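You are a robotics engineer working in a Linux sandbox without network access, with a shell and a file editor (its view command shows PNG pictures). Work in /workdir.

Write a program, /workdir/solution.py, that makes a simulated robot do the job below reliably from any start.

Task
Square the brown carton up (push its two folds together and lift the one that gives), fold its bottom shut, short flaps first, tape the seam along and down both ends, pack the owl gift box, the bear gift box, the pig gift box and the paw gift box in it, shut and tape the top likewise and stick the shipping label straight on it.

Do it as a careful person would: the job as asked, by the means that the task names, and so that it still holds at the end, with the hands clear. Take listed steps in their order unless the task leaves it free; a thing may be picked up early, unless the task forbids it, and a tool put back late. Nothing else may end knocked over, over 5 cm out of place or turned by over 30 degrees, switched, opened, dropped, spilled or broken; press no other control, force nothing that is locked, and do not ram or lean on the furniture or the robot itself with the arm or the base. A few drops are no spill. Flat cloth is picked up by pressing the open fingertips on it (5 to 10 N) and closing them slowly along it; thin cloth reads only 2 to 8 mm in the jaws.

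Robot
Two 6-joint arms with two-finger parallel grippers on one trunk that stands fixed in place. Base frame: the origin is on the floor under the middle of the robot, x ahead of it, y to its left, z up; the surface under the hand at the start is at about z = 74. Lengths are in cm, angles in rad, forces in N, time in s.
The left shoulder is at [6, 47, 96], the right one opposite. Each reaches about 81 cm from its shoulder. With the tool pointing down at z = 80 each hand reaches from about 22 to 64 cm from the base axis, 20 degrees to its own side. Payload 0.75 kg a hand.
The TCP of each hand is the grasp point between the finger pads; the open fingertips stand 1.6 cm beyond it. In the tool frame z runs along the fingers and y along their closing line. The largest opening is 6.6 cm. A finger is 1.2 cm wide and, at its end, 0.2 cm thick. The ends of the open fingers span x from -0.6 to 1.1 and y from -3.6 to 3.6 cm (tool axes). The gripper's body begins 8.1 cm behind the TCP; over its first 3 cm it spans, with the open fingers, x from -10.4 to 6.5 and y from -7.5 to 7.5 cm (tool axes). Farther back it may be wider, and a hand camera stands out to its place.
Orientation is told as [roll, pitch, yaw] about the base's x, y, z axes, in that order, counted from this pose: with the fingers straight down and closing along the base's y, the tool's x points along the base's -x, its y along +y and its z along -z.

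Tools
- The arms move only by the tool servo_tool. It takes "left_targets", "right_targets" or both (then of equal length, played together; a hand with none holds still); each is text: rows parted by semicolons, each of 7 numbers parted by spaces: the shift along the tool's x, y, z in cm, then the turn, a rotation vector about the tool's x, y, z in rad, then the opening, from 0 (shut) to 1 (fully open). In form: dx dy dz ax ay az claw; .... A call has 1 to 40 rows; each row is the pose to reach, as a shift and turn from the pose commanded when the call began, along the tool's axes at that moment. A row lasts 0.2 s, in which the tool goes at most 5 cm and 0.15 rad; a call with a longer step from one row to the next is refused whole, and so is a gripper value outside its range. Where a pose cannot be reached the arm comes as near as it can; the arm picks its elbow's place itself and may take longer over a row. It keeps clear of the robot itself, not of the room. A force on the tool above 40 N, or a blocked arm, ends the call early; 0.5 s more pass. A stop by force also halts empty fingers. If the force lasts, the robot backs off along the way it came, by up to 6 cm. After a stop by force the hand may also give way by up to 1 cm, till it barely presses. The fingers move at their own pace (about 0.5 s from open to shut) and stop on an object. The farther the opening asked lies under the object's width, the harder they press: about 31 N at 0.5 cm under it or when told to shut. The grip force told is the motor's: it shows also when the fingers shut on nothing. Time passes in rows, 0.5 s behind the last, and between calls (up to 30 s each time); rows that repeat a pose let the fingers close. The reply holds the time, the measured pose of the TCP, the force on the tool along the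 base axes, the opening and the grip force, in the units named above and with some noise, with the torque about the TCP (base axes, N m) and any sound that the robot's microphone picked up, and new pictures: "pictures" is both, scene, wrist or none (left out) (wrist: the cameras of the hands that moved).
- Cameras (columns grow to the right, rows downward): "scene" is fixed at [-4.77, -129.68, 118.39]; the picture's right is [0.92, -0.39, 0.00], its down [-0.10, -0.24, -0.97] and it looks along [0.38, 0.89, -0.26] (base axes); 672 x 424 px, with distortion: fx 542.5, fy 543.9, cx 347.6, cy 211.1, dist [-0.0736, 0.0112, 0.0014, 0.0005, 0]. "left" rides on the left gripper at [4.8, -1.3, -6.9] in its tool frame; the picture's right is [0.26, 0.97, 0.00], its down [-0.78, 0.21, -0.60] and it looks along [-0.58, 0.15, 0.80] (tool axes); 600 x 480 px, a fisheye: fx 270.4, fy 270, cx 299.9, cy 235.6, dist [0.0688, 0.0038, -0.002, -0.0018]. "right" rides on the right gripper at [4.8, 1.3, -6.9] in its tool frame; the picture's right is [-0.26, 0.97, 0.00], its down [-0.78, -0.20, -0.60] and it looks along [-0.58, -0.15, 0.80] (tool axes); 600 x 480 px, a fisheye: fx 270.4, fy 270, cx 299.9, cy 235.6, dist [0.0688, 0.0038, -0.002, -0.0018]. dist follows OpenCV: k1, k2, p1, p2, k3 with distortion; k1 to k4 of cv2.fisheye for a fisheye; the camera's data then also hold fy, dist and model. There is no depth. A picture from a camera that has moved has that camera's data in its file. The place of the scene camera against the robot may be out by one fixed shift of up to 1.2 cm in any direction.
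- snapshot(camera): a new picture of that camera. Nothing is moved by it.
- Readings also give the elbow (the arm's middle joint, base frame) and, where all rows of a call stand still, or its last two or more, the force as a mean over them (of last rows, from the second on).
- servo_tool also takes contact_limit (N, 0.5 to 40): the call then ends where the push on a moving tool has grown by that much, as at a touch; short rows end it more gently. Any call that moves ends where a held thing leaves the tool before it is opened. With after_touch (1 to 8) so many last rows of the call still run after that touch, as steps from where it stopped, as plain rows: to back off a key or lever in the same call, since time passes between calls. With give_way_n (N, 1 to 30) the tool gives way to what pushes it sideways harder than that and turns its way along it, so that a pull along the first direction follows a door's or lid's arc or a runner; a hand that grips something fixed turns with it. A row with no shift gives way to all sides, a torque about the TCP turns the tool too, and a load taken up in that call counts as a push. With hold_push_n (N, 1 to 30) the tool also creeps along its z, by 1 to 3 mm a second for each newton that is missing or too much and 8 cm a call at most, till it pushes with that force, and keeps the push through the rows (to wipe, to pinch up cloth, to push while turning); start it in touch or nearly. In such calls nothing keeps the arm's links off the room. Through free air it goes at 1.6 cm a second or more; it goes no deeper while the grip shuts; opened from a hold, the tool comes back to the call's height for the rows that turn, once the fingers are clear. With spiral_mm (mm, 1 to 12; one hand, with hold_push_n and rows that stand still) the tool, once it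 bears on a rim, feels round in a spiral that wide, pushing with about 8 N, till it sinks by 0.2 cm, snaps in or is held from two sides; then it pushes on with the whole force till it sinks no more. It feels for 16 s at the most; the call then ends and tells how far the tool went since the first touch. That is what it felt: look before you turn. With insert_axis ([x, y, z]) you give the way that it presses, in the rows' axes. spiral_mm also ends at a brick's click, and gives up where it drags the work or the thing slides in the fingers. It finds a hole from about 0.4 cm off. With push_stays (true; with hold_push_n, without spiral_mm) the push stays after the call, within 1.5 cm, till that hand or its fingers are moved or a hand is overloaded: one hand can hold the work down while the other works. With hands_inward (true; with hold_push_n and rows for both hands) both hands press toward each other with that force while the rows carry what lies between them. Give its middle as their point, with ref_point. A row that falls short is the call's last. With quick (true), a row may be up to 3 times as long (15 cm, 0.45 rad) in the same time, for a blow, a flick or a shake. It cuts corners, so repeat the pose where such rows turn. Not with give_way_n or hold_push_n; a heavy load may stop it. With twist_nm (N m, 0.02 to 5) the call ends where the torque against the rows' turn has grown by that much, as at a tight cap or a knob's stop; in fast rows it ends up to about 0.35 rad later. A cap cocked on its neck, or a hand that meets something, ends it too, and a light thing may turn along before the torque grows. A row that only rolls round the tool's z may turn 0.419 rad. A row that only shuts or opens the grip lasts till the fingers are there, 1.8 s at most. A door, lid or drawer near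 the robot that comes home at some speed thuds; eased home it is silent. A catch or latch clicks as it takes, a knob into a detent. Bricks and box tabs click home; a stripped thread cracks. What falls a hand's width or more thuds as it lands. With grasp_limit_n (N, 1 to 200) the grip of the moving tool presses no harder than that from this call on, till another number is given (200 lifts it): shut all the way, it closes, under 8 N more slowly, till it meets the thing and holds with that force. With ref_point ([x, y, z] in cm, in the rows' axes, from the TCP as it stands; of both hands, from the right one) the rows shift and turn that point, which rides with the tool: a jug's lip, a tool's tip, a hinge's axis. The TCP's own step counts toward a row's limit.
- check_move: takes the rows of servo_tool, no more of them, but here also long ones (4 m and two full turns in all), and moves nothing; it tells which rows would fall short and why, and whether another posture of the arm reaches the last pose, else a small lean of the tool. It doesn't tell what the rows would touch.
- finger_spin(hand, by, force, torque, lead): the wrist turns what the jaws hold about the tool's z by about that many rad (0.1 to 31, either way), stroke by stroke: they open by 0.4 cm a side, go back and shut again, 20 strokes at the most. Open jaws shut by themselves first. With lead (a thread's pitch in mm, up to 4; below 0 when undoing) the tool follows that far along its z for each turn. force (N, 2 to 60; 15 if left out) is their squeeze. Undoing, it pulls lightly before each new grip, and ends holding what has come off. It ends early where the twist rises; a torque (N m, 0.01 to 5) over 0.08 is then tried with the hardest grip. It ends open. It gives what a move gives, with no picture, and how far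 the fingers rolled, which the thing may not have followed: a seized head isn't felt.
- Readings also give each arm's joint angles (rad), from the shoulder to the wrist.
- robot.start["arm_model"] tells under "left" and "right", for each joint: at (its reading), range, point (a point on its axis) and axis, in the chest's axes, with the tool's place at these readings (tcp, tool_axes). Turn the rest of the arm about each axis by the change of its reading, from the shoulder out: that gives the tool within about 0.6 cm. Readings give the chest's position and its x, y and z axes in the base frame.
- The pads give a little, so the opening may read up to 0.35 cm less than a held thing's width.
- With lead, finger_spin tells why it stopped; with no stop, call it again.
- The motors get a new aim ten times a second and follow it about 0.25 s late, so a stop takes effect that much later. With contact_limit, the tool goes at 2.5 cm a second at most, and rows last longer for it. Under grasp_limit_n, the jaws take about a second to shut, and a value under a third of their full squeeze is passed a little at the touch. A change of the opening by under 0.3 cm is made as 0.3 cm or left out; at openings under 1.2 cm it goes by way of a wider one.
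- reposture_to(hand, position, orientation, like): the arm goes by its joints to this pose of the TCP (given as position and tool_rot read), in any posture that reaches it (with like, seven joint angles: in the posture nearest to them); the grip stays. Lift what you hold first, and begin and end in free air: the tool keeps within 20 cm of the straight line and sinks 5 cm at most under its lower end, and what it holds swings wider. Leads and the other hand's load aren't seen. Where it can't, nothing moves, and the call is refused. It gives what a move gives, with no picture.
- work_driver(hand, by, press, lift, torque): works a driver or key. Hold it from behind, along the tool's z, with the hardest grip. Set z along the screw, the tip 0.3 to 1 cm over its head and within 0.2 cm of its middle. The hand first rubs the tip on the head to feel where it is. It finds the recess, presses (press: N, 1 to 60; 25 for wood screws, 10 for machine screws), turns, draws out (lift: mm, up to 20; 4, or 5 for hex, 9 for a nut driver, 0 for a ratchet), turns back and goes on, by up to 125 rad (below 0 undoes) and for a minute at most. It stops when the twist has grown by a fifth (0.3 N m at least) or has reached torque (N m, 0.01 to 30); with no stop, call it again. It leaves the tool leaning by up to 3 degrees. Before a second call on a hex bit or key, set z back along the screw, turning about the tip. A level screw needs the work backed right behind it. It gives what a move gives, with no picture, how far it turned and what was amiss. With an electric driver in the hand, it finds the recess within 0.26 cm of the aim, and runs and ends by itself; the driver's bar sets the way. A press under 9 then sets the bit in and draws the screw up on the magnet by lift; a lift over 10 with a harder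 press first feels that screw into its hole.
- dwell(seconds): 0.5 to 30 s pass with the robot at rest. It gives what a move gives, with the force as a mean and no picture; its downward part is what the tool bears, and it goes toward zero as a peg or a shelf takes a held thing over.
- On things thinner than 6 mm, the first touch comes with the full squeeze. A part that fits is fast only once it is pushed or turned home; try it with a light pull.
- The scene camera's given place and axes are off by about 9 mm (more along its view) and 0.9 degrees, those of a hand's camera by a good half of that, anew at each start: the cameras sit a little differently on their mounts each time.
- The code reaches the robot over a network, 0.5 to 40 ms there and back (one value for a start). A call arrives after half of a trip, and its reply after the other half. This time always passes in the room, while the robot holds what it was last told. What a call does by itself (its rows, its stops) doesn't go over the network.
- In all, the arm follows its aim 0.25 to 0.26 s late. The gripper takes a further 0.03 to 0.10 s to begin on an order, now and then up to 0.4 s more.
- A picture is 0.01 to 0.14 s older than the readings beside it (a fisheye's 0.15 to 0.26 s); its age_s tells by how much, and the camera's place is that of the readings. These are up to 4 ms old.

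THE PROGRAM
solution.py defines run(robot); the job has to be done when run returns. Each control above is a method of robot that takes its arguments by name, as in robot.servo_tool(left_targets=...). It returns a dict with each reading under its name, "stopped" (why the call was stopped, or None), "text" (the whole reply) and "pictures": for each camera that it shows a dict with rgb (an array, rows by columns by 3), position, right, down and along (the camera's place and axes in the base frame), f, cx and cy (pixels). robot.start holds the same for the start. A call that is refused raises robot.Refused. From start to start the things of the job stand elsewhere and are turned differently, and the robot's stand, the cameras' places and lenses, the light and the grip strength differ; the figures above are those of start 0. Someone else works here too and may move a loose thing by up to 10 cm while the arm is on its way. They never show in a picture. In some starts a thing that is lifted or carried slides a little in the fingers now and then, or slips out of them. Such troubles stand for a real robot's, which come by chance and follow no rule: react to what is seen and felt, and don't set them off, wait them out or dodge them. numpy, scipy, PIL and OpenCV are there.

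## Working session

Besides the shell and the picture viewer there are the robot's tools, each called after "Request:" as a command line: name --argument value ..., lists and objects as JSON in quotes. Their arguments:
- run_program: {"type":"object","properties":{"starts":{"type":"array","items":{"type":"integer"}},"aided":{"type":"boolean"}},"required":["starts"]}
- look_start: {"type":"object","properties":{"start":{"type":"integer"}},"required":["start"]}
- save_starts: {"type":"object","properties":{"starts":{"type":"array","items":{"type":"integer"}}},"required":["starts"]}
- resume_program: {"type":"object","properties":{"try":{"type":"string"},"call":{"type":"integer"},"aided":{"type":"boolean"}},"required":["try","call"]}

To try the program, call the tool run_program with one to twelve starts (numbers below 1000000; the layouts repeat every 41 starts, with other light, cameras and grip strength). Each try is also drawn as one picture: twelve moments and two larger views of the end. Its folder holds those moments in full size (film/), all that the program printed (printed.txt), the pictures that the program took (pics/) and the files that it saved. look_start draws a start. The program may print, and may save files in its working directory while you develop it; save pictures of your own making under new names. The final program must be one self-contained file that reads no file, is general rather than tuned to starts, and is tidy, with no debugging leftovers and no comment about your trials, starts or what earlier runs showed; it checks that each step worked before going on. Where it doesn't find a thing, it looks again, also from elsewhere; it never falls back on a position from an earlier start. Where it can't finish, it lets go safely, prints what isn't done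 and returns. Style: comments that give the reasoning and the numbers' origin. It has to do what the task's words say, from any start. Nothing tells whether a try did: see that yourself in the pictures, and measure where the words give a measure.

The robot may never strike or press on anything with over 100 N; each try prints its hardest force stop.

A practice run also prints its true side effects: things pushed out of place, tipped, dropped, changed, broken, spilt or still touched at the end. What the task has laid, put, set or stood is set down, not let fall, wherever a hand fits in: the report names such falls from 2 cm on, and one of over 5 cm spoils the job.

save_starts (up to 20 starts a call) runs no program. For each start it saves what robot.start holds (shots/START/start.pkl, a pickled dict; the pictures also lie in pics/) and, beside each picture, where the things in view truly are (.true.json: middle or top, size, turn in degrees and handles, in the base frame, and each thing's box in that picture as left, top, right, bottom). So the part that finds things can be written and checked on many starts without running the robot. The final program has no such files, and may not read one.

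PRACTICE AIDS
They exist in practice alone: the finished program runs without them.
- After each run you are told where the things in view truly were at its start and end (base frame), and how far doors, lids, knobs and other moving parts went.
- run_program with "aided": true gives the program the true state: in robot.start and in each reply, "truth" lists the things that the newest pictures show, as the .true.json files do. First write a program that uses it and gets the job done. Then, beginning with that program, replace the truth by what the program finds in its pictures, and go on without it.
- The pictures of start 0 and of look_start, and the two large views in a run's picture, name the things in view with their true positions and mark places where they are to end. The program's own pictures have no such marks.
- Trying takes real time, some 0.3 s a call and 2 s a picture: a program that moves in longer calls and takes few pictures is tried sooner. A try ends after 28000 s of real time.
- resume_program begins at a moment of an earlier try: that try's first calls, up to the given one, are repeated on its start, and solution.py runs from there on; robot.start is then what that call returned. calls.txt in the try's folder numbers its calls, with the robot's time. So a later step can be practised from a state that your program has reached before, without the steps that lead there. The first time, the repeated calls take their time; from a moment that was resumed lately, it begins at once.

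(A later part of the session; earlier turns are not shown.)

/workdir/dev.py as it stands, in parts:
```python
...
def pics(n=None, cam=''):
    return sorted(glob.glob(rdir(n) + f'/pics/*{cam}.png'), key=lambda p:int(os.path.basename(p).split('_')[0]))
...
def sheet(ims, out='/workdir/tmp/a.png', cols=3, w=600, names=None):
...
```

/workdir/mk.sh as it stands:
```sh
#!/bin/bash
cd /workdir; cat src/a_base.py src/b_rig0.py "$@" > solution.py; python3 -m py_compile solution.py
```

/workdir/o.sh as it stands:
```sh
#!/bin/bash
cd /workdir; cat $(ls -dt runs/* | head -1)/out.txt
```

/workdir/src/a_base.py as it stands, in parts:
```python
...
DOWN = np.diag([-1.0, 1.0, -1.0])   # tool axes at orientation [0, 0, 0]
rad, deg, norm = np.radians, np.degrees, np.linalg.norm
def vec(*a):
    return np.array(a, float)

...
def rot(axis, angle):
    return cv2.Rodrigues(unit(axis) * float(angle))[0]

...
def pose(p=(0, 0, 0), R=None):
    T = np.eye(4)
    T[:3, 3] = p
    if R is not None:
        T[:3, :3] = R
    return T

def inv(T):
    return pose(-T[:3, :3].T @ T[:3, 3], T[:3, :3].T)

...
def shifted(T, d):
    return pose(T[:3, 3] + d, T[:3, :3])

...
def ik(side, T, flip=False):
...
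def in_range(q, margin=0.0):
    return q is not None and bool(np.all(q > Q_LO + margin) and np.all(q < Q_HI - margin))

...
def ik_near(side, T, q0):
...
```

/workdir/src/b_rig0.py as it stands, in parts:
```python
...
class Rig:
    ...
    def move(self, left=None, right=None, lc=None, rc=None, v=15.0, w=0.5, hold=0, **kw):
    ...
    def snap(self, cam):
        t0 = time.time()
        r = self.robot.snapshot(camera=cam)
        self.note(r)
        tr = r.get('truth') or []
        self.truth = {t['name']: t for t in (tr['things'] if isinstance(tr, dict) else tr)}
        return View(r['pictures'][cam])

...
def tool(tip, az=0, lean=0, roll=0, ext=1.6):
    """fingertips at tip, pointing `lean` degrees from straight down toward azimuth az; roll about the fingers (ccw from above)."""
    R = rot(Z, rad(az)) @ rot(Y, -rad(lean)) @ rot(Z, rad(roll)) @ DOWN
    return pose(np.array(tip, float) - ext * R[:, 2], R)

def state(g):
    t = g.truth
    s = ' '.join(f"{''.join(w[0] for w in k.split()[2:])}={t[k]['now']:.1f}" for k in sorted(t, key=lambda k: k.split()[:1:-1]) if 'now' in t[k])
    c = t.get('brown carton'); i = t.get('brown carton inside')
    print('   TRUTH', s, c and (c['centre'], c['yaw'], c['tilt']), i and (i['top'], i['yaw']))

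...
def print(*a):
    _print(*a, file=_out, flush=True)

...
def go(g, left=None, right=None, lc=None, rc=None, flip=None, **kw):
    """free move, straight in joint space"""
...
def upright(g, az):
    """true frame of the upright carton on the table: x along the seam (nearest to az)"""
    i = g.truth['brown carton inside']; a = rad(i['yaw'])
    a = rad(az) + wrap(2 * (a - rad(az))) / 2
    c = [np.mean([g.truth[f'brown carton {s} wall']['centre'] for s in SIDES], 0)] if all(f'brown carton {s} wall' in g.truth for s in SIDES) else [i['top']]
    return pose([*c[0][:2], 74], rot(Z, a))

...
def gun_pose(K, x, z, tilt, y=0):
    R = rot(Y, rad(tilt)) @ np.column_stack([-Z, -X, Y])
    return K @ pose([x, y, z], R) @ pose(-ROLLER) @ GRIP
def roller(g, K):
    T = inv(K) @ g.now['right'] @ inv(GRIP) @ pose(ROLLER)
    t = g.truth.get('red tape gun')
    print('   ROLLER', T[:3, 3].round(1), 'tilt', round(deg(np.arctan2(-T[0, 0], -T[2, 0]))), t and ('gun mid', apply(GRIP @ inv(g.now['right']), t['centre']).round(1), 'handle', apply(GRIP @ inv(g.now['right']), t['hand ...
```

View /workdir/tmp/a.png

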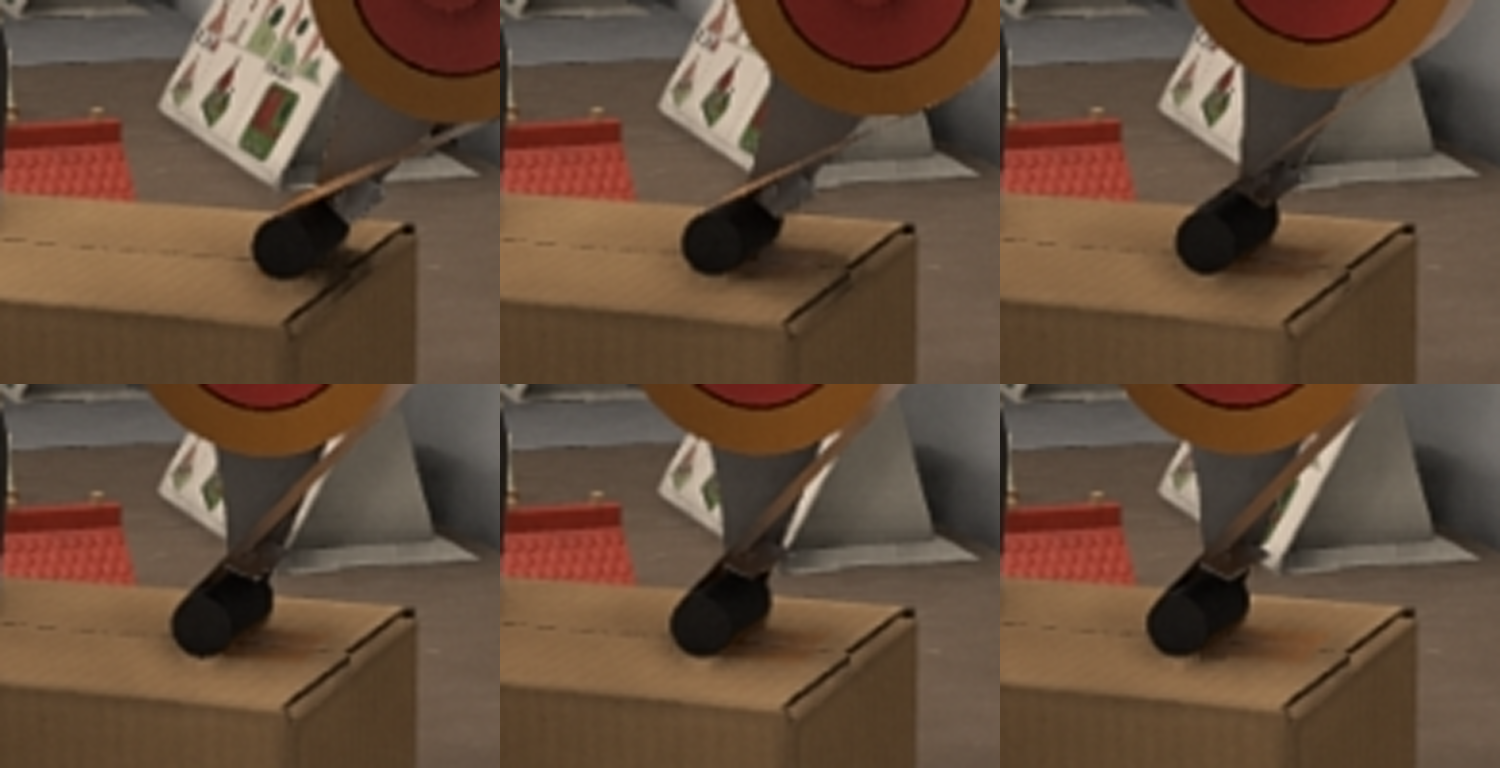

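```bash
cd /workdir
cat > tmp/t.py <<'E'
import sys; sys.path.insert(0,'/workdir')
from dev import *
ROLLER = vec(23.45, -3.3, 0)
def grip(beta, turn):
    return pose([4.0,0,-1.0], rot(Y,-rad(beta)) @ rot(Z, rad(turn)) @ DOWN) @ pose([0,0,-0.8])
def gp(K,x,z,t,G): return K @ pose([x,0,z], rot(Y, rad(t)) @ np.column_stack([-Z, -X, Y])) @ pose(-ROLLER) @ G
for beta,turn in ((58,180),(36,0)):
  for h in (18.3,10.7):
    print('beta',beta,'h',h)
    for cx in (33,38,44):
        row=[]
        for cy in (-8,-14,-20):
            ok=[]
            for az in range(90,250,10):
                K=pose([cx,cy,74],rot(Z,rad(az)))
                key=np.array([(-16,h-5,-12),(-12,h-5,-12),(-12.6,h+1.3,-5),(0,h+1.3,15),(12.6,h+1.3,45),(12.6,h-5,55)])
                P=np.array([np.interp(np.linspace(0,5,26),range(6),key[:,i]) for i in range(3)]).T
                for flip in (0,1):
                    q=ik('right',gp(K,*P[0],grip(beta,turn)),flip)
                    for p in P:
                        if not in_range(q,.05): break
                        q=ik_near('right',gp(K,*p,grip(beta,turn)),q)
                    if in_range(q,.05): ok.append(az); break
            row.append('%s'%(f'{ok[0]}-{ok[-1]}({len(ok)})' if ok else '-'))
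        print(cx,row)
E
python3 tmp/t.py
```

```text
beta 58 h 18.3
33 ['150-160(2)', '140-160(3)', '120-170(6)']
38 ['150-150(1)', '130-150(3)', '120-150(4)']
44 ['-', '140-140(1)', '130-140(2)']
beta 58 h 10.7
33 ['140-170(4)', '130-170(5)', '120-180(7)']
38 ['140-150(2)', '130-160(4)', '120-160(5)']
44 ['140-140(1)', '130-150(3)', '120-150(4)']
beta 36 h 18.3
33 ['-', '-', '-']
38 ['-', '-', '-']
44 ['-', '-', '-']
beta 36 h 10.7
33 ['-', '-', '-']
38 ['-', '-', '-']
44 ['-', '-', '-']
```

```bash
cd /workdir; cat > exp/e25.py <<'E'
def grip(beta): return pose([4.6,0,-1.0], rot(Y,-rad(beta)) @ rot(Z, np.pi) @ DOWN) @ pose([0,0,-0.8])
def main(g):
    global GRIP
    g.snap('scene'); K = g.mem['K'] = upright(g, 145)
    GRIP = grip(0)
    G = g.mem['G'] = pose([41.5, -46.7, 76.9], rot(Z, rad(6))) @ GRIP @ pose(R=rot(Z, -rad(3)))
    go(g, right=shifted(G, 8 * Z), rc=0.8)
    g.move(right=G, v=8, pictures='wrist'); g.move(rc=0, hold=4, pictures='scene'); roller(g, K)
    g.move(right=shifted(G, 4 * Z), v=8, pictures='scene'); roller(g, K)
    g.move(right=shifted(G, 24 * Z), v=8, pictures='both'); roller(g, K)
    L = lambda z, x=7: K @ tool([x, 0, z], 160, 35)
    go(g, left=L(28), lc=1)
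    g.move(left=L(17.3), v=5, pictures='scene'); state(g); roller(g, K)
    GRIP = grip(55)
    go(g, right=gun_pose(K, -19, 20, -10), pictures='both'); roller(g, K); g.snap('left')
E
./mk.sh exp/e25.py; python3 dry.py 27 16
```

```text
dry end 10 calls 223 s
```

Request:
resume_program --try "027_start16" --call 63 --aided true

```text
start 16: the program ran to its end; ended at 224 s after 10 calls; force stops 0; side effects: pk carton back bottom is still touched; pk carton front bottom is still touched; pk gun is still touched; picture: runs/031_start16/film.png
truly, at the start (base frame, cm): brown carton middle [40.6, -7.4, 74.2], turned -103.0 degrees; owl gift box middle [35.8, 28.1, 76.1], turned -113.0 degrees; brown carton inside top [36.3, -6.4, 82.3], turned -103.0 degrees; bear gift box middle [26.8, 28.5, 75.6], turned -78.0 degrees; pig gift box middle [41.0, 12.7, 75.7], turned -110.0 degrees; paw gift box middle [31.7, 13.2, 75.4], turned -90.0 degrees; shipping label middle [48.9, 24.8, 81.5], turned -59.0 degrees; label feeder middle [51.1, 26.2, 77.7], turned -59.0 degrees; brown carton left bottom flap middle [32.8, -2.5, 74.8], turned to 0.0 degrees (shut 90.0, open 0.0); brown carton front bottom flap middle [31.7, -5.4, 74.2], turned to 0.0 degrees (shut 90.0, open 0.0); brown carton back bottom flap middle [28.1, -20.9, 75.1], turned to 0.0 degrees (shut 90.0, open 0.0); brown carton left wall middle [41.3, -4.5, 74.8], turned to 2.0 degrees (shut 90.0, open 0.0); brown carton right bottom flap middle [27.8, -23.9, 74.5], turned to -0.0 degrees (shut 90.0, open 0.0); brown carton back wall middle [37.0, -23.0, 75.1], turned to 178.0 degrees (shut 90.0, open 0.0); brown carton right wall middle [36.3, -26.0, 74.5], turned to 2.0 degrees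 (shut 90.0, open 0.0); brown carton left top flap middle [49.8, -6.5, 74.8], turned to 0.0 degrees (shut 90.0, open 0.0)
truly, at the end (base frame, cm): brown carton middle [31.1, -17.7, 87.1], turned -37.0 degrees; owl gift box middle [35.8, 28.1, 76.1], turned -113.0 degrees; brown carton inside top [36.0, -11.2, 91.6], turned -37.0 degrees; bear gift box middle [26.8, 28.5, 75.6], turned -78.0 degrees; pig gift box middle [41.6, 13.6, 75.7], turned -102.0 degrees; paw gift box middle [31.7, 13.2, 75.4], turned -90.0 degrees; shipping label middle [48.0, 25.6, 81.5], turned -65.0 degrees; brown carton left bottom flap middle [30.3, -6.7, 91.8], turned to 90.0 degrees (shut 90.0, open 0.0); brown carton left wall middle [27.0, -4.3, 87.1], turned to 91.2 degrees (shut 90.0, open 0.0); red tape gun middle [56.2, -28.2, 105.9], turned -175.0 degrees; brown carton back bottom flap middle [38.2, -7.6, 92.2], turned to 90.3 degrees (shut 90.0, open 0.0); brown carton front bottom flap middle [33.6, -14.4, 92.2], turned to 90.3 degrees (shut 90.0, open 0.0); brown carton back wall middle [40.7, -4.4, 87.1], turned to 88.8 degrees (shut 90.0, open 0.0); brown carton right bottom flap middle [41.5, -15.4, 91.8], turned to 90.0 degrees (shut 90.0, open 0.0); brown carton left top flap middle [27.0, -4.3, 78.4], turned to -0.1 degrees (shut 90.0, open 0.0); brown carton front top flap middle [31.2, -17.6, 78.0], turned to 1.4 degrees (shut 90.0, open 0.0)
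truly, parts that move: brown carton left bottom flap turns from 90 (shut) to 0 (open) degrees: 0 at the start, 0 to 90 on the way, 90 at the end; brown carton front bottom flap turns from 90 (shut) to 0 (open) degrees: 0 at the start, 0 to 90.3 on the way, 90.3 at the end; brown carton back bottom flap turns from 90 (shut) to 0 (open) degrees: 0 at the start, 0 to 90.3 on the way, 90.3 at the end; brown carton left wall turns from 90 (shut) to 0 (open) degrees: 2 at the start, 2 to 91.5 on the way, 91.2 at the end; brown carton right bottom flap turns from 90 (shut) to 0 (open) degrees: -0 at the start, -0 to 90 on the way, 90 at the end; brown carton back wall turns from 90 (shut) to 0 (open) degrees: 178 at the start, 88.5 to 178 on the way, 88.8 at the end; brown carton right wall turns from 90 (shut) to 0 (open) degrees: 2 at the start, 2 to 91.5 on the way, 91.2 at the end; brown carton left top flap turns from 90 (shut) to 0 (open) degrees: 0 at the start, -0.1 to 0 on the way, -0.1 at the end
```

```bash
cd /workdir; ./o.sh; python3 dev.py all 3 500 '-9:'
```

```text
restored /workdir/runs/027_start16/cmds.pkl 15
#2 t=204 r p=45.9 -46.2 84.5 e=-0.1 -0.0 -0.2 er=1 F=2 -1 -1 w=5.29
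#3 t=205 r p=45.9 -46.2 76.7 e=-0.2 0.0 0.0 er=1 F=0 0 0 w=5.29
#4 t=207 r p=46.0 -46.2 76.6 e=-0.1 0.0 -0.1 er=2 F=1 -2 8 w=2.29
   ROLLER [-44.9  10.9   2.7] tilt 90 ('gun mid', array([9.5, 1.6, 0. ]), 'handle', array([0.1, 0.3, 0. ])) []
#5 t=208 r p=45.7 -46.3 80.1 e=-0.4 -0.1 -0.6 er=2 F=1 -0 -6 w=2.18
   ROLLER [-44.7  11.2   5.9] tilt 88 ('gun mid', array([ 9.5,  2.1, -0.8]), 'handle', array([ 0.4, -0.2,  0.8])) []
#6 t=211 r p=45.9 -46.5 100.0 e=-0.1 -0.2 -0.8 er=2 F=1 -0 -5 w=2.17
   ROLLER [-44.9  11.   25.7] tilt 88 ('gun mid', array([ 8.7,  1.8, -4.1]), 'handle', array([ 3. , -0. ,  3.2])) []
#7 t=213 l p=30.1 -6.3 103.2 e=0.4 -0.2 -0.1 er=1 F=2 -4 0 w=6.58
#8 t=216 l p=29.6 -6.5 94.7 e=-0.1 -0.4 2.1 er=1 F=-2 2 14 w=6.51
   TRUTH bbf=90.3 fbf=90.3 lbf=90.0 rbf=90.0 btf=-0.4 ftf=1.3 ltf=-0.1 rtf=0.0 bw=88.8 lw=91.2 rw=91.2 ([31.1, -17.7, 87.1], -37.0, 90) ([36.0, -11.1, 91.6], -37.0)
   ROLLER [-45.   11.   25.7] tilt 88 ('gun mid', array([ 8.7,  1.8, -4.1]), 'handle', array([2.9, 0. , 3.2])) []
#9 t=224 r p=56.5 -26.5 112.0 e=-0.1 -0.4 -0.6 er=2 F=-2 -1 -5 w=2.17
   ROLLER [-18.8   0.7  19.6] tilt -11 ('gun mid', array([9.8, 2. , 0.9]), 'handle', array([ 0.6, -0.1, -0.2])) []
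```

View /workdir/tmp/a.png

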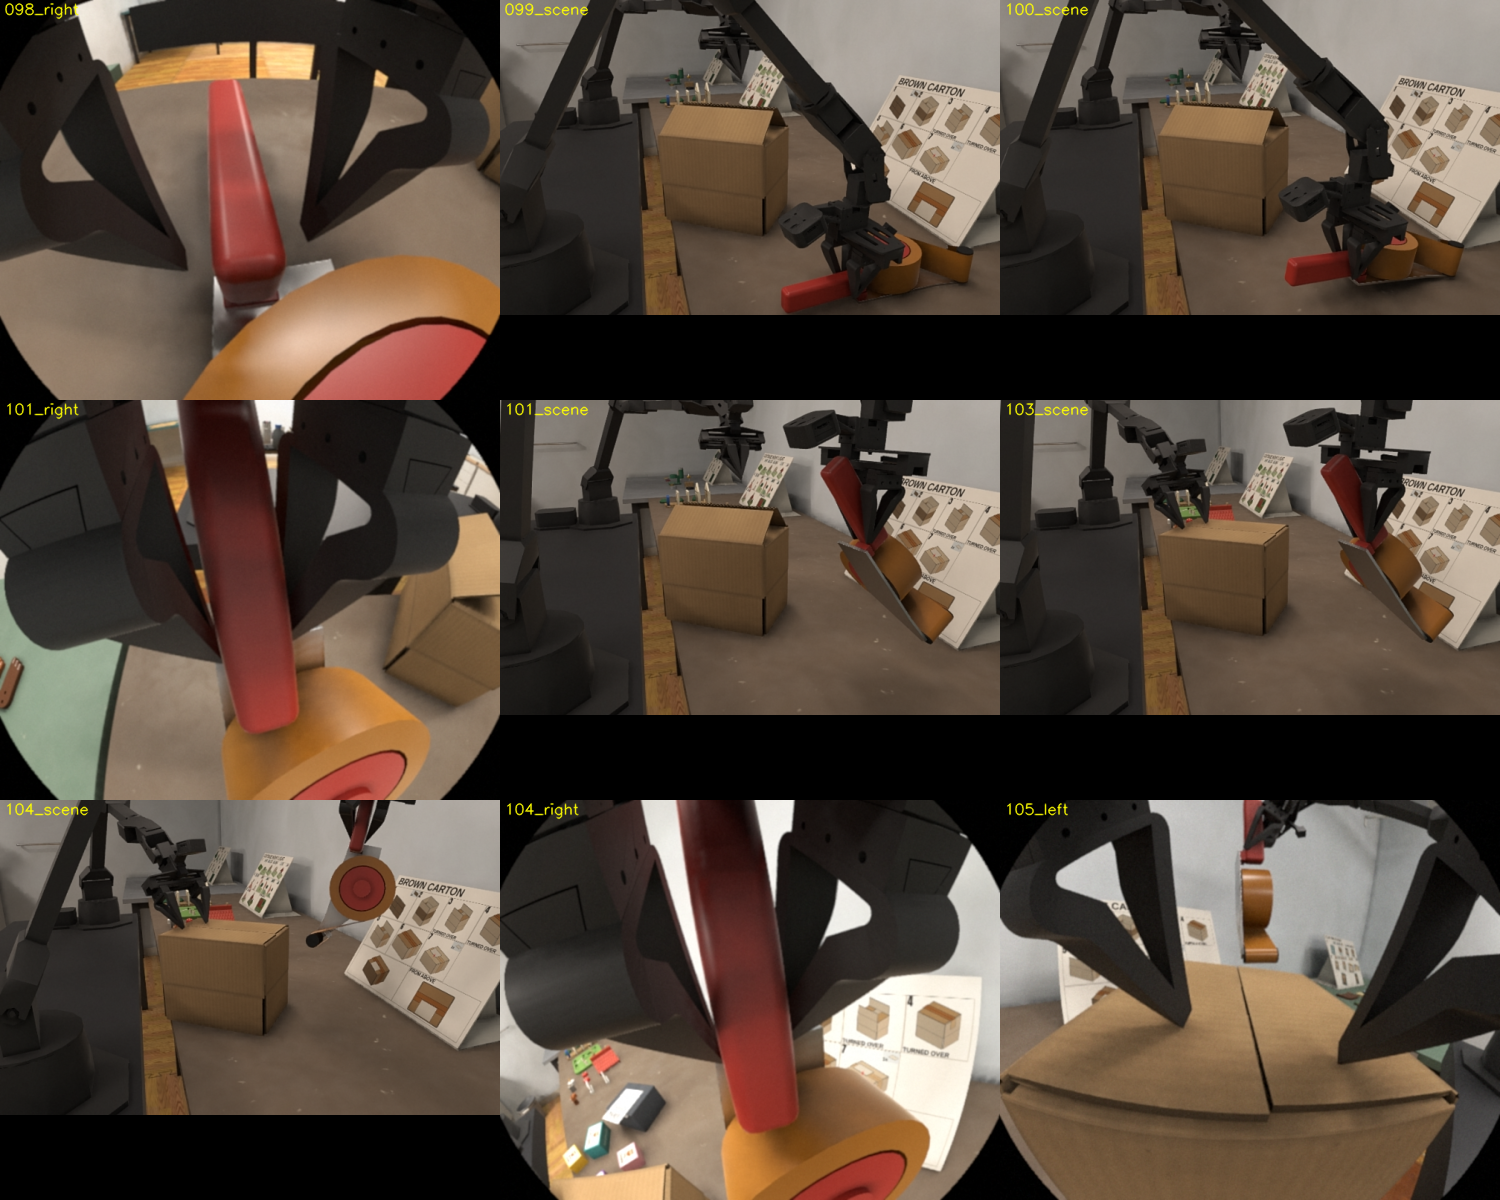

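```bash
cd /workdir; cat > exp/e26.py <<'E'
def grip(beta): return pose([4.6,0,-1.0], rot(Y,-rad(beta)) @ rot(Z, np.pi) @ DOWN) @ pose([0,0,-0.8])
GRIP = inv(pose([0.5, -0.1, -0.2], rot(Y, -rad(6.3)) @ rot(Z, rad(2.4)))) @ grip(55)
def main(g):
    K = g.mem['K']
    def to(*ps, **k):
        g.move(right=[gun_pose(K, *p, -0.6) for p in ps], v=4, w=0.25, pictures='scene', **k); roller(g, K)
    to((-17, 21, -10)); g.snap('left')
    to((-15, 14, -14), (-10.5, 14, -14))
    to((-10.8, 18, -10), (-11.5, 20.2, -5), (-8, 19.7, 0), (-2, 19.7, 0)); g.snap('left')
    L = lambda z: K @ tool([-1, -5.8, z], 125, 45)
    g.move(left=[shifted(g.cmd['left'], 4 * Z), K @ tool([5, -6, 22], 140, 40), L(21)], lc=0, v=8); g.snap('scene'); state(g)
    g.move(left=L(17), v=5)
    to((6, 19.7, 25), (12, 19.7, 40)); state(g)
    to((13, 18.5, 45), (11.5, 17, 50), (11, 13.5, 55)); state(g)
    to((11.5, 13.5, 40)); to((11.5, 13.5, 25)); state(g)
    to((15, 13, 25)); state(g)
E
./mk.sh exp/e26.py; python3 dry.py 31 10
```

```text
dry end 13 calls 255 s
```

Request:
resume_program --try "031_start16" --call 72 --aided true

```text
start 16: the program ran to its end; ended at 256 s after 13 calls; force stops 0; side effects: pk carton back bottom is still touched; pk gun is still touched; picture: runs/032_start16/film.png
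truly, at the start (base frame, cm): brown carton middle [40.6, -7.4, 74.2], turned -103.0 degrees; owl gift box middle [35.8, 28.1, 76.1], turned -113.0 degrees; brown carton inside top [36.3, -6.4, 82.3], turned -103.0 degrees; bear gift box middle [26.8, 28.5, 75.6], turned -78.0 degrees; pig gift box middle [41.0, 12.7, 75.7], turned -110.0 degrees; paw gift box middle [31.7, 13.2, 75.4], turned -90.0 degrees; shipping label middle [48.9, 24.8, 81.5], turned -59.0 degrees; label feeder middle [51.1, 26.2, 77.7], turned -59.0 degrees; brown carton left bottom flap middle [32.8, -2.5, 74.8], turned to 0.0 degrees (shut 90.0, open 0.0); brown carton front bottom flap middle [31.7, -5.4, 74.2], turned to 0.0 degrees (shut 90.0, open 0.0); brown carton back bottom flap middle [28.1, -20.9, 75.1], turned to 0.0 degrees (shut 90.0, open 0.0); brown carton left wall middle [41.3, -4.5, 74.8], turned to 2.0 degrees (shut 90.0, open 0.0); brown carton right bottom flap middle [27.8, -23.9, 74.5], turned to -0.0 degrees (shut 90.0, open 0.0); brown carton back wall middle [37.0, -23.0, 75.1], turned to 178.0 degrees (shut 90.0, open 0.0); brown carton right wall middle [36.3, -26.0, 74.5], turned to 2.0 degrees (shut 90.0, open 0.0); brown carton left top flap middle [49.8, -6.5, 74.8], turned to 0.0 degrees (shut 90.0, open 0.0)
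truly, at the end (base frame, cm): brown carton middle [30.7, -18.9, 87.1], turned -35.0 degrees; owl gift box middle [35.8, 28.1, 76.1], turned -113.0 degrees; brown carton inside top [35.4, -12.2, 91.6], turned -35.0 degrees; bear gift box middle [26.8, 28.5, 75.6], turned -78.0 degrees; pig gift box middle [41.6, 13.6, 75.7], turned -102.0 degrees; paw gift box middle [31.7, 13.2, 75.4], turned -90.0 degrees; shipping label middle [48.0, 25.6, 81.5], turned -65.0 degrees; brown carton back bottom flap middle [37.5, -8.6, 92.2], turned to 90.3 degrees (shut 90.0, open 0.0); brown carton back wall middle [39.8, -5.3, 87.1], turned to 88.9 degrees (shut 90.0, open 0.0); red tape gun middle [23.0, -1.2, 101.8], turned -36.0 degrees; brown carton right bottom flap middle [41.0, -16.2, 91.8], turned to 90.0 degrees (shut 90.0, open 0.0); brown carton left bottom flap middle [29.5, -7.9, 91.8], turned to 90.0 degrees (shut 90.0, open 0.0); brown carton front bottom flap middle [33.0, -15.5, 92.2], turned to 90.2 degrees (shut 90.0, open 0.0); brown carton right wall middle [44.4, -18.5, 87.1], turned to 91.1 degrees (shut 90.0, open 0.0); brown carton left wall middle [26.1, -5.6, 87.1], turned to 91.1 degrees (shut 90.0, open 0.0); brown carton right top flap middle [44.4, -18.5, 78.4], turned to 0.0 degrees (shut 90.0, open 0.0)
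truly, parts that move: brown carton left bottom flap turns from 90 (shut) to 0 (open) degrees: 0 at the start, 0 to 90.1 on the way, 90 at the end; brown carton front bottom flap turns from 90 (shut) to 0 (open) degrees: 0 at the start, 0 to 90.3 on the way, 90.2 at the end; brown carton back bottom flap turns from 90 (shut) to 0 (open) degrees: 0 at the start, 0 to 90.3 on the way, 90.3 at the end; brown carton left wall turns from 90 (shut) to 0 (open) degrees: 2 at the start, 2 to 91.5 on the way, 91.1 at the end; brown carton right bottom flap turns from 90 (shut) to 0 (open) degrees: -0 at the start, -0 to 90.1 on the way, 90 at the end; brown carton back wall turns from 90 (shut) to 0 (open) degrees: 178 at the start, 88.5 to 178 on the way, 88.9 at the end; brown carton right wall turns from 90 (shut) to 0 (open) degrees: 2 at the start, 2 to 91.5 on the way, 91.1 at the end; brown carton left top flap turns from 90 (shut) to 0 (open) degrees: 0 at the start, -0.1 to 0 on the way, -0.1 at the end
```

```bash
cd /workdir; ./o.sh; python3 -c "
from dev import *
ims=[np.array(Image.open(f).convert('RGB'))[0:330,110:500] for f in pics(None,'scene')[-8:]]
sheet(ims,cols=4,w=390)"
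```

```text
restored /workdir/runs/031_start16/cmds.pkl 9
#1 t=225 r p=55.8 -24.7 112.9 e=0.3 -0.4 -1.3 er=2 F=6 0 -2 w=2.17
   ROLLER [-17.1   0.   19.9] tilt -11 ('gun mid', array([9.6, 1.6, 0.1]), 'handle', array([ 0.2, -0. , -0. ])) []
#3 t=229 r p=52.3 -22.9 105.8 e=0.9 -1.7 -0.9 er=1 F=7 -1 -3 w=2.18
   ROLLER [-12.6   0.4  13. ] tilt -13 ('gun mid', array([9.6, 1.7, 0.1]), 'handle', array([ 0.2, -0.2,  0. ])) []
#4 t=235 r p=40.8 -13.6 113.9 e=0.0 -0.4 0.1 er=1 F=2 2 0 w=2.17
   NOTE heard rip, rip
   ROLLER [-2.1 -0.2 19.8] tilt -1 ('gun mid', array([9.5, 1.9, 0.1]), 'handle', array([0.2, 0. , 0.1])) []
#6 t=238 l p=40.5 -5.6 96.2 e=0.4 0.3 0.0 er=1 F=-2 3 0 w=0.0
   TRUTH bbf=90.3 fbf=90.3 lbf=90.1 rbf=90.1 rtf=0.0 bw=88.8 lw=91.2 rw=91.2 ([30.8, -18.2, 87.1], -35.0, 90) ([35.5, -11.5, 91.6], -35.0)
#8 t=239 l p=40.6 -6.1 94.9 e=0.5 -0.2 2.7 er=2 F=-3 5 20 w=0.0
#9 t=247 r p=18.2 3.1 110.8 e=-0.5 -0.3 -0.3 er=1 F=-0 -4 -6 w=2.17
   NOTE heard rip, rip, rip
   ROLLER [12.5  0.1 19.2] tilt 39 ('gun mid', array([ 9.2,  2.2, -0. ]), 'handle', array([-0.2,  0.4,  0.1])) []
   TRUTH bbf=90.3 fbf=90.3 lbf=90.1 rbf=90.0 rtf=0.0 bw=88.9 lw=91.1 rw=91.1 ([30.6, -18.8, 87.1], -35.0, 90) ([35.3, -12.1, 91.6], -35.0)
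#10 t=250 r p=14.8 5.2 101.4 e=-1.3 -0.1 -0.3 er=2 F=-2 1 -2 w=2.18
   NOTE heard snap
   ROLLER [12.4  0.1 12.8] tilt 53 ('gun mid', array([ 9.1,  2.1, -0.2]), 'handle', array([-0.3,  0.6,  0. ])) []
   TRUTH bbf=90.3 fbf=90.3 lbf=90.0 rbf=90.0 rtf=0.0 bw=88.9 lw=91.1 rw=91.1 ([30.7, -18.8, 87.1], -35.0, 90) ([35.4, -12.2, 91.6], -35.0)
#11 t=252 r p=18.1 3.1 104.1 e=-1.0 -0.1 -0.8 er=1 F=-2 5 -4 w=2.2
   ROLLER [12.7  0.2 12.4] tilt 39 ('gun mid', array([ 9.2,  2.1, -0.2]), 'handle', array([-0.2,  0.5,  0. ])) []
#12 t=254 r p=21.2 0.4 107.0 e=-1.7 0.2 -0.1 er=2 F=-3 5 -1 w=2.2
   ROLLER [13.7  0.2 13.2] tilt 23 ('gun mid', array([ 9.2,  2.1, -0.2]), 'handle', array([-0.1,  0.6,  0. ])) []
   TRUTH bbf=90.3 fbf=90.3 lbf=90.0 rbf=90.0 rtf=0.0 bw=88.9 lw=91.1 rw=91.1 ([30.7, -18.8, 87.1], -35.0, 90) ([35.4, -12.2, 91.6], -35.0)
#13 t=256 r p=19.8 1.9 106.2 e=-0.4 -0.4 -0.3 er=1 F=-1 -3 -6 w=2.2
   ROLLER [15.2  0.2 12.6] tilt 25 ('gun mid', array([ 9.3,  2.1, -0.3]), 'handle', array([-0.2,  0.6,  0. ])) []
   TRUTH bbf=90.3 fbf=90.2 lbf=90.0 rbf=90.0 rtf=0.0 bw=88.9 lw=91.1 rw=91.1 ([30.7, -18.9, 87.1], -35.0, 90) ([35.4, -12.2, 91.6], -35.0)
```

View /workdir/tmp/a.png

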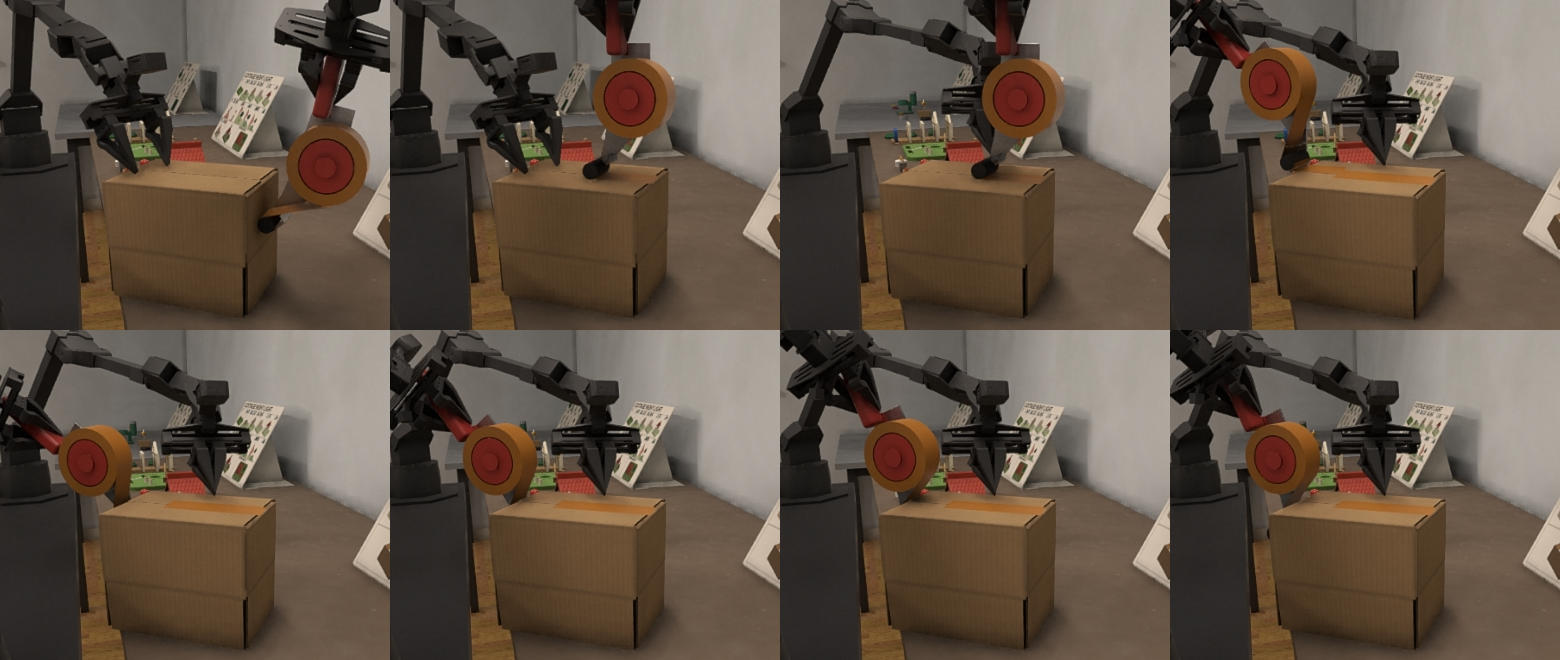

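```bash
cd /workdir; cat > exp/e27.py <<'E'
def grip(beta): return pose([4.6,0,-1.0], rot(Y,-rad(beta)) @ rot(Z, np.pi) @ DOWN) @ pose([0,0,-0.8])
GRIP = inv(pose([0.5, -0.1, -0.2], rot(Y, -rad(6.3)) @ rot(Z, rad(2.4)))) @ grip(55)
def main(g):
    K = g.mem['K']
    def to(*ps, **k):
        g.move(right=[gun_pose(K @ pose([p[0], -0.6, 0], rot(Z, rad(p[3]))), 0, *p[1:3]) for p in ps], v=3, w=0.15, pictures='scene', **k); print(ps[-1]); roller(g, K)
    to((-10.5, 14, -14, 0)); g.snap('left')
    to((-10.5, 14.5, -14, 8)); g.snap('left')
    to((-10.5, 15, -14, -8)); g.snap('left')
    to((-10.5, 15, -14, 0), (-8.0, 15.5, -14, 0))
    to((-10, 15.5, -14, 0), (-10, 16, -32, 0))
    to((-10, 17.5, -32, 0))
    to((-17, 19, -20, 0))
E
./mk.sh exp/e27.py; python3 dry.py 32 3
```

```text
dry end 10 calls 243 s
```

Request:
resume_program --try "032_start16" --call 75 --aided true

```text
start 16: the program ran to its end; ended at 244 s after 10 calls; force stops 0; side effects: pk carton back bottom is still touched; pk carton front bottom is still touched; pk gun is still touched; picture: runs/033_start16/film.png
truly, at the start (base frame, cm): brown carton middle [40.6, -7.4, 74.2], turned -103.0 degrees; owl gift box middle [35.8, 28.1, 76.1], turned -113.0 degrees; brown carton inside top [36.3, -6.4, 82.3], turned -103.0 degrees; bear gift box middle [26.8, 28.5, 75.6], turned -78.0 degrees; pig gift box middle [41.0, 12.7, 75.7], turned -110.0 degrees; paw gift box middle [31.7, 13.2, 75.4], turned -90.0 degrees; shipping label middle [48.9, 24.8, 81.5], turned -59.0 degrees; label feeder middle [51.1, 26.2, 77.7], turned -59.0 degrees; brown carton left bottom flap middle [32.8, -2.5, 74.8], turned to 0.0 degrees (shut 90.0, open 0.0); brown carton front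 bottom flap middle [31.7, -5.4, 74.2], turned to 0.0 degrees (shut 90.0, open 0.0); brown carton back bottom flap middle [28.1, -20.9, 75.1], turned to 0.0 degrees (shut 90.0, open 0.0); brown carton left wall middle [41.3, -4.5, 74.8], turned to 2.0 degrees (shut 90.0, open 0.0); brown carton right bottom flap middle [27.8, -23.9, 74.5], turned to -0.0 degrees (shut 90.0, open 0.0); brown carton back wall middle [37.0, -23.0, 75.1], turned to 178.0 degrees (shut 90.0, open 0.0); brown carton right wall middle [36.3, -26.0, 74.5], turned to 2.0 degrees (shut 90.0, open 0.0); brown carton left top flap middle [49.8, -6.5, 74.8], turned to 0.0 degrees (shut 90.0, open 0.0)
truly, at the end (base frame, cm): brown carton middle [31.1, -17.7, 87.1], turned -37.0 degrees; owl gift box middle [35.8, 28.1, 76.1], turned -113.0 degrees; brown carton inside top [36.0, -11.2, 91.6], turned -37.0 degrees; bear gift box middle [26.8, 28.5, 75.6], turned -78.0 degrees; pig gift box middle [41.6, 13.6, 75.7], turned -102.0 degrees; shipping label middle [48.0, 25.6, 81.5], turned -65.0 degrees; brown carton left bottom flap middle [30.3, -6.7, 91.8], turned to 90.0 degrees (shut 90.0, open 0.0); brown carton left wall middle [27.0, -4.3, 87.1], turned to 91.2 degrees (shut 90.0, open 0.0); red tape gun middle [57.2, -27.3, 103.4], turned 149.0 degrees; brown carton back bottom flap middle [38.2, -7.7, 92.2], turned to 90.3 degrees (shut 90.0, open 0.0); brown carton front bottom flap middle [33.5, -14.4, 92.2], turned to 90.3 degrees (shut 90.0, open 0.0); brown carton back wall middle [40.7, -4.4, 87.1], turned to 88.8 degrees (shut 90.0, open 0.0); brown carton right bottom flap middle [41.5, -15.4, 91.8], turned to 90.0 degrees (shut 90.0, open 0.0); brown carton left top flap middle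 [26.9, -4.3, 78.4], turned to -0.1 degrees (shut 90.0, open 0.0); brown carton front top flap middle [31.2, -17.6, 78.0], turned to 1.5 degrees (shut 90.0, open 0.0); brown carton right wall middle [44.8, -17.8, 87.1], turned to 91.2 degrees (shut 90.0, open 0.0)
truly, parts that move: brown carton left bottom flap turns from 90 (shut) to 0 (open) degrees: 0 at the start, 0 to 90 on the way, 90 at the end; brown carton front bottom flap turns from 90 (shut) to 0 (open) degrees: 0 at the start, 0 to 90.3 on the way, 90.3 at the end; brown carton back bottom flap turns from 90 (shut) to 0 (open) degrees: 0 at the start, 0 to 90.3 on the way, 90.3 at the end; brown carton left wall turns from 90 (shut) to 0 (open) degrees: 2 at the start, 2 to 91.2 on the way, 91.2 at the end; brown carton right bottom flap turns from 90 (shut) to 0 (open) degrees: -0 at the start, -0 to 90 on the way, 90 at the end; brown carton back wall turns from 90 (shut) to 0 (open) degrees: 178 at the start, 88.8 to 178 on the way, 88.8 at the end; brown carton right wall turns from 90 (shut) to 0 (open) degrees: 2 at the start, 2 to 91.2 on the way, 91.2 at the end; brown carton left top flap turns from 90 (shut) to 0 (open) degrees: 0 at the start, -0.1 to 0 on the way, -0.1 at the end
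```

```bash
cd /workdir; ./o.sh; python3 -c "
from dev import *
ims=[np.array(Image.open(f).convert('RGB'))[90:290,300:500] for f in pics(None,'scene')[-7:]]+[np.array(Image.open(f).convert('RGB'))[::-1,::-1][40:240,200:400] for f in pics(None,'left')[-3:]]
sheet(ims,cols=5,w=310)"
```

```text
restored /workdir/runs/032_start16/cmds.pkl 3
#1 t=230 r p=52.2 -22.9 105.7 e=0.9 -1.8 -0.9 er=1 F=7 -1 -3 w=2.18
(-10.5, 14, -14, 0)
   ROLLER [-12.5   0.5  13. ] tilt -13 ('gun mid', array([9.5, 1.7, 0.1]), 'handle', array([ 0.2, -0.1,  0. ])) []
#3 t=232 r p=52.5 -21.8 106.6 e=0.6 -1.6 -0.6 er=2 F=-1 -4 -6 w=2.2
(-10.5, 14.5, -14, 8)
   ROLLER [-12.5   0.5  13.7] tilt -12 ('gun mid', array([9.5, 1.8, 0.1]), 'handle', array([ 0.2, -0.1,  0.1])) []
#5 t=234 r p=51.4 -23.6 106.8 e=0.7 -1.5 -0.9 er=2 F=7 -2 -3 w=2.2
(-10.5, 15, -14, -8)
   ROLLER [-12.4   0.7  13.9] tilt -12 ('gun mid', array([9.5, 1.8, 0.1]), 'handle', array([ 0.3, -0.3,  0.1])) []
#7 t=237 r p=50.6 -21.9 107.3 e=1.2 -2.2 -0.9 er=2 F=8 -2 -4 w=2.3
   NOTE heard rip
(-8.0, 15.5, -14, 0)
   ROLLER [-11.    0.6  14.3] tilt -12 ('gun mid', array([9.5, 2.1, 0.1]), 'handle', array([ 0.4, -0.5,  0. ])) []
#8 t=240 r p=55.6 -25.6 104.7 e=0.4 -1.4 -0.6 er=1 F=-1 -1 -5 w=2.29
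(-10, 16, -32, 0)
   ROLLER [-11.5   0.4  15.1] tilt -31 ('gun mid', array([9.5, 2.1, 0.1]), 'handle', array([ 0.4, -0.5,  0.1])) []
#9 t=241 r p=55.8 -25.6 106.1 e=0.5 -1.5 -0.7 er=1 F=-1 -2 -6 w=2.29
(-10, 17.5, -32, 0)
   ROLLER [-11.4   0.4  16.7] tilt -31 ('gun mid', array([9.5, 2.1, 0.1]), 'handle', array([ 0.4, -0.5, -0. ])) []
#10 t=244 r p=58.1 -26.9 109.9 e=0.0 -0.6 -0.8 er=1 F=-6 -1 -7 w=2.2
(-17, 19, -20, 0)
   ROLLER [-17.1   0.2  18.4] tilt -21 ('gun mid', array([9.7, 1.9, 0.1]), 'handle', array([ 0.4, -0.2, -0. ])) []
```

View /workdir/tmp/a.png

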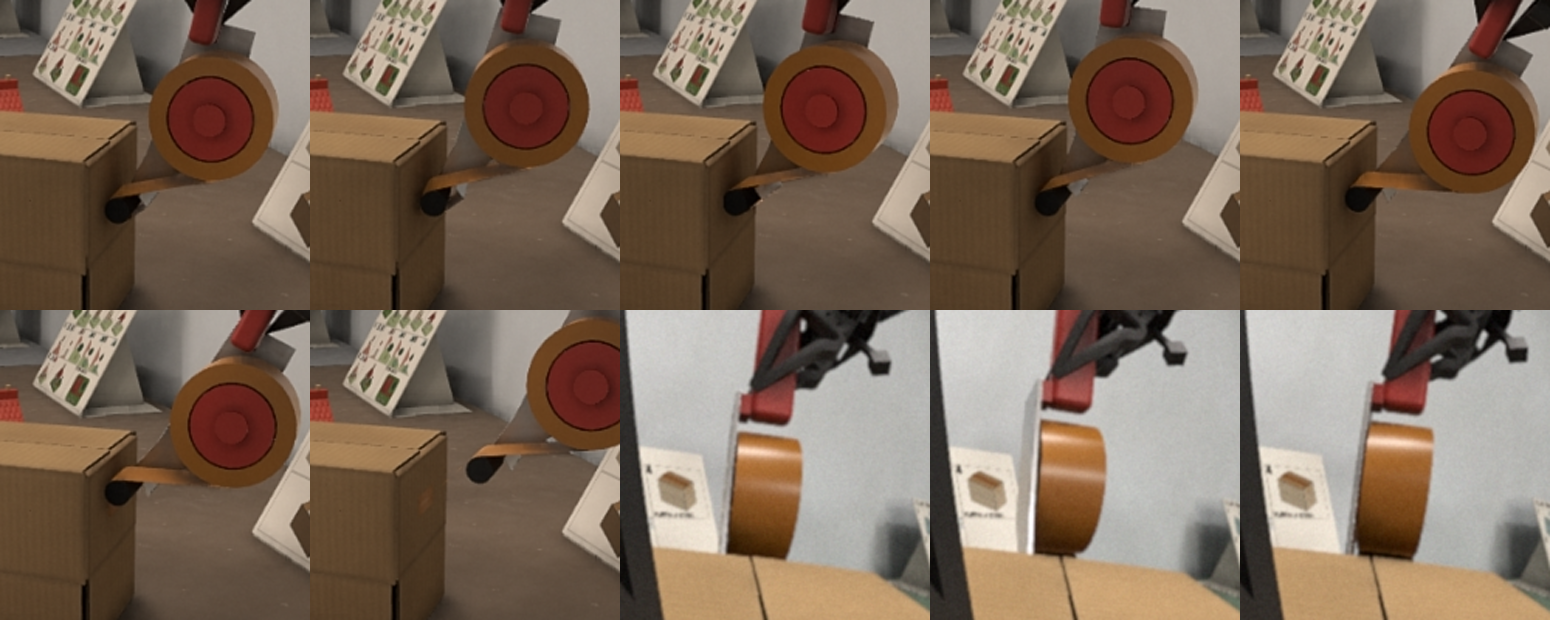

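```bash
cd /workdir
python3 -c "
from PIL import Image
im=Image.open('runs/032_start16/film.png'); print(im.size); w,h=im.size; im.crop((0,int(h*.6),w,h)).save('tmp/a.png')"
```

```text
(1280, 1000)
```

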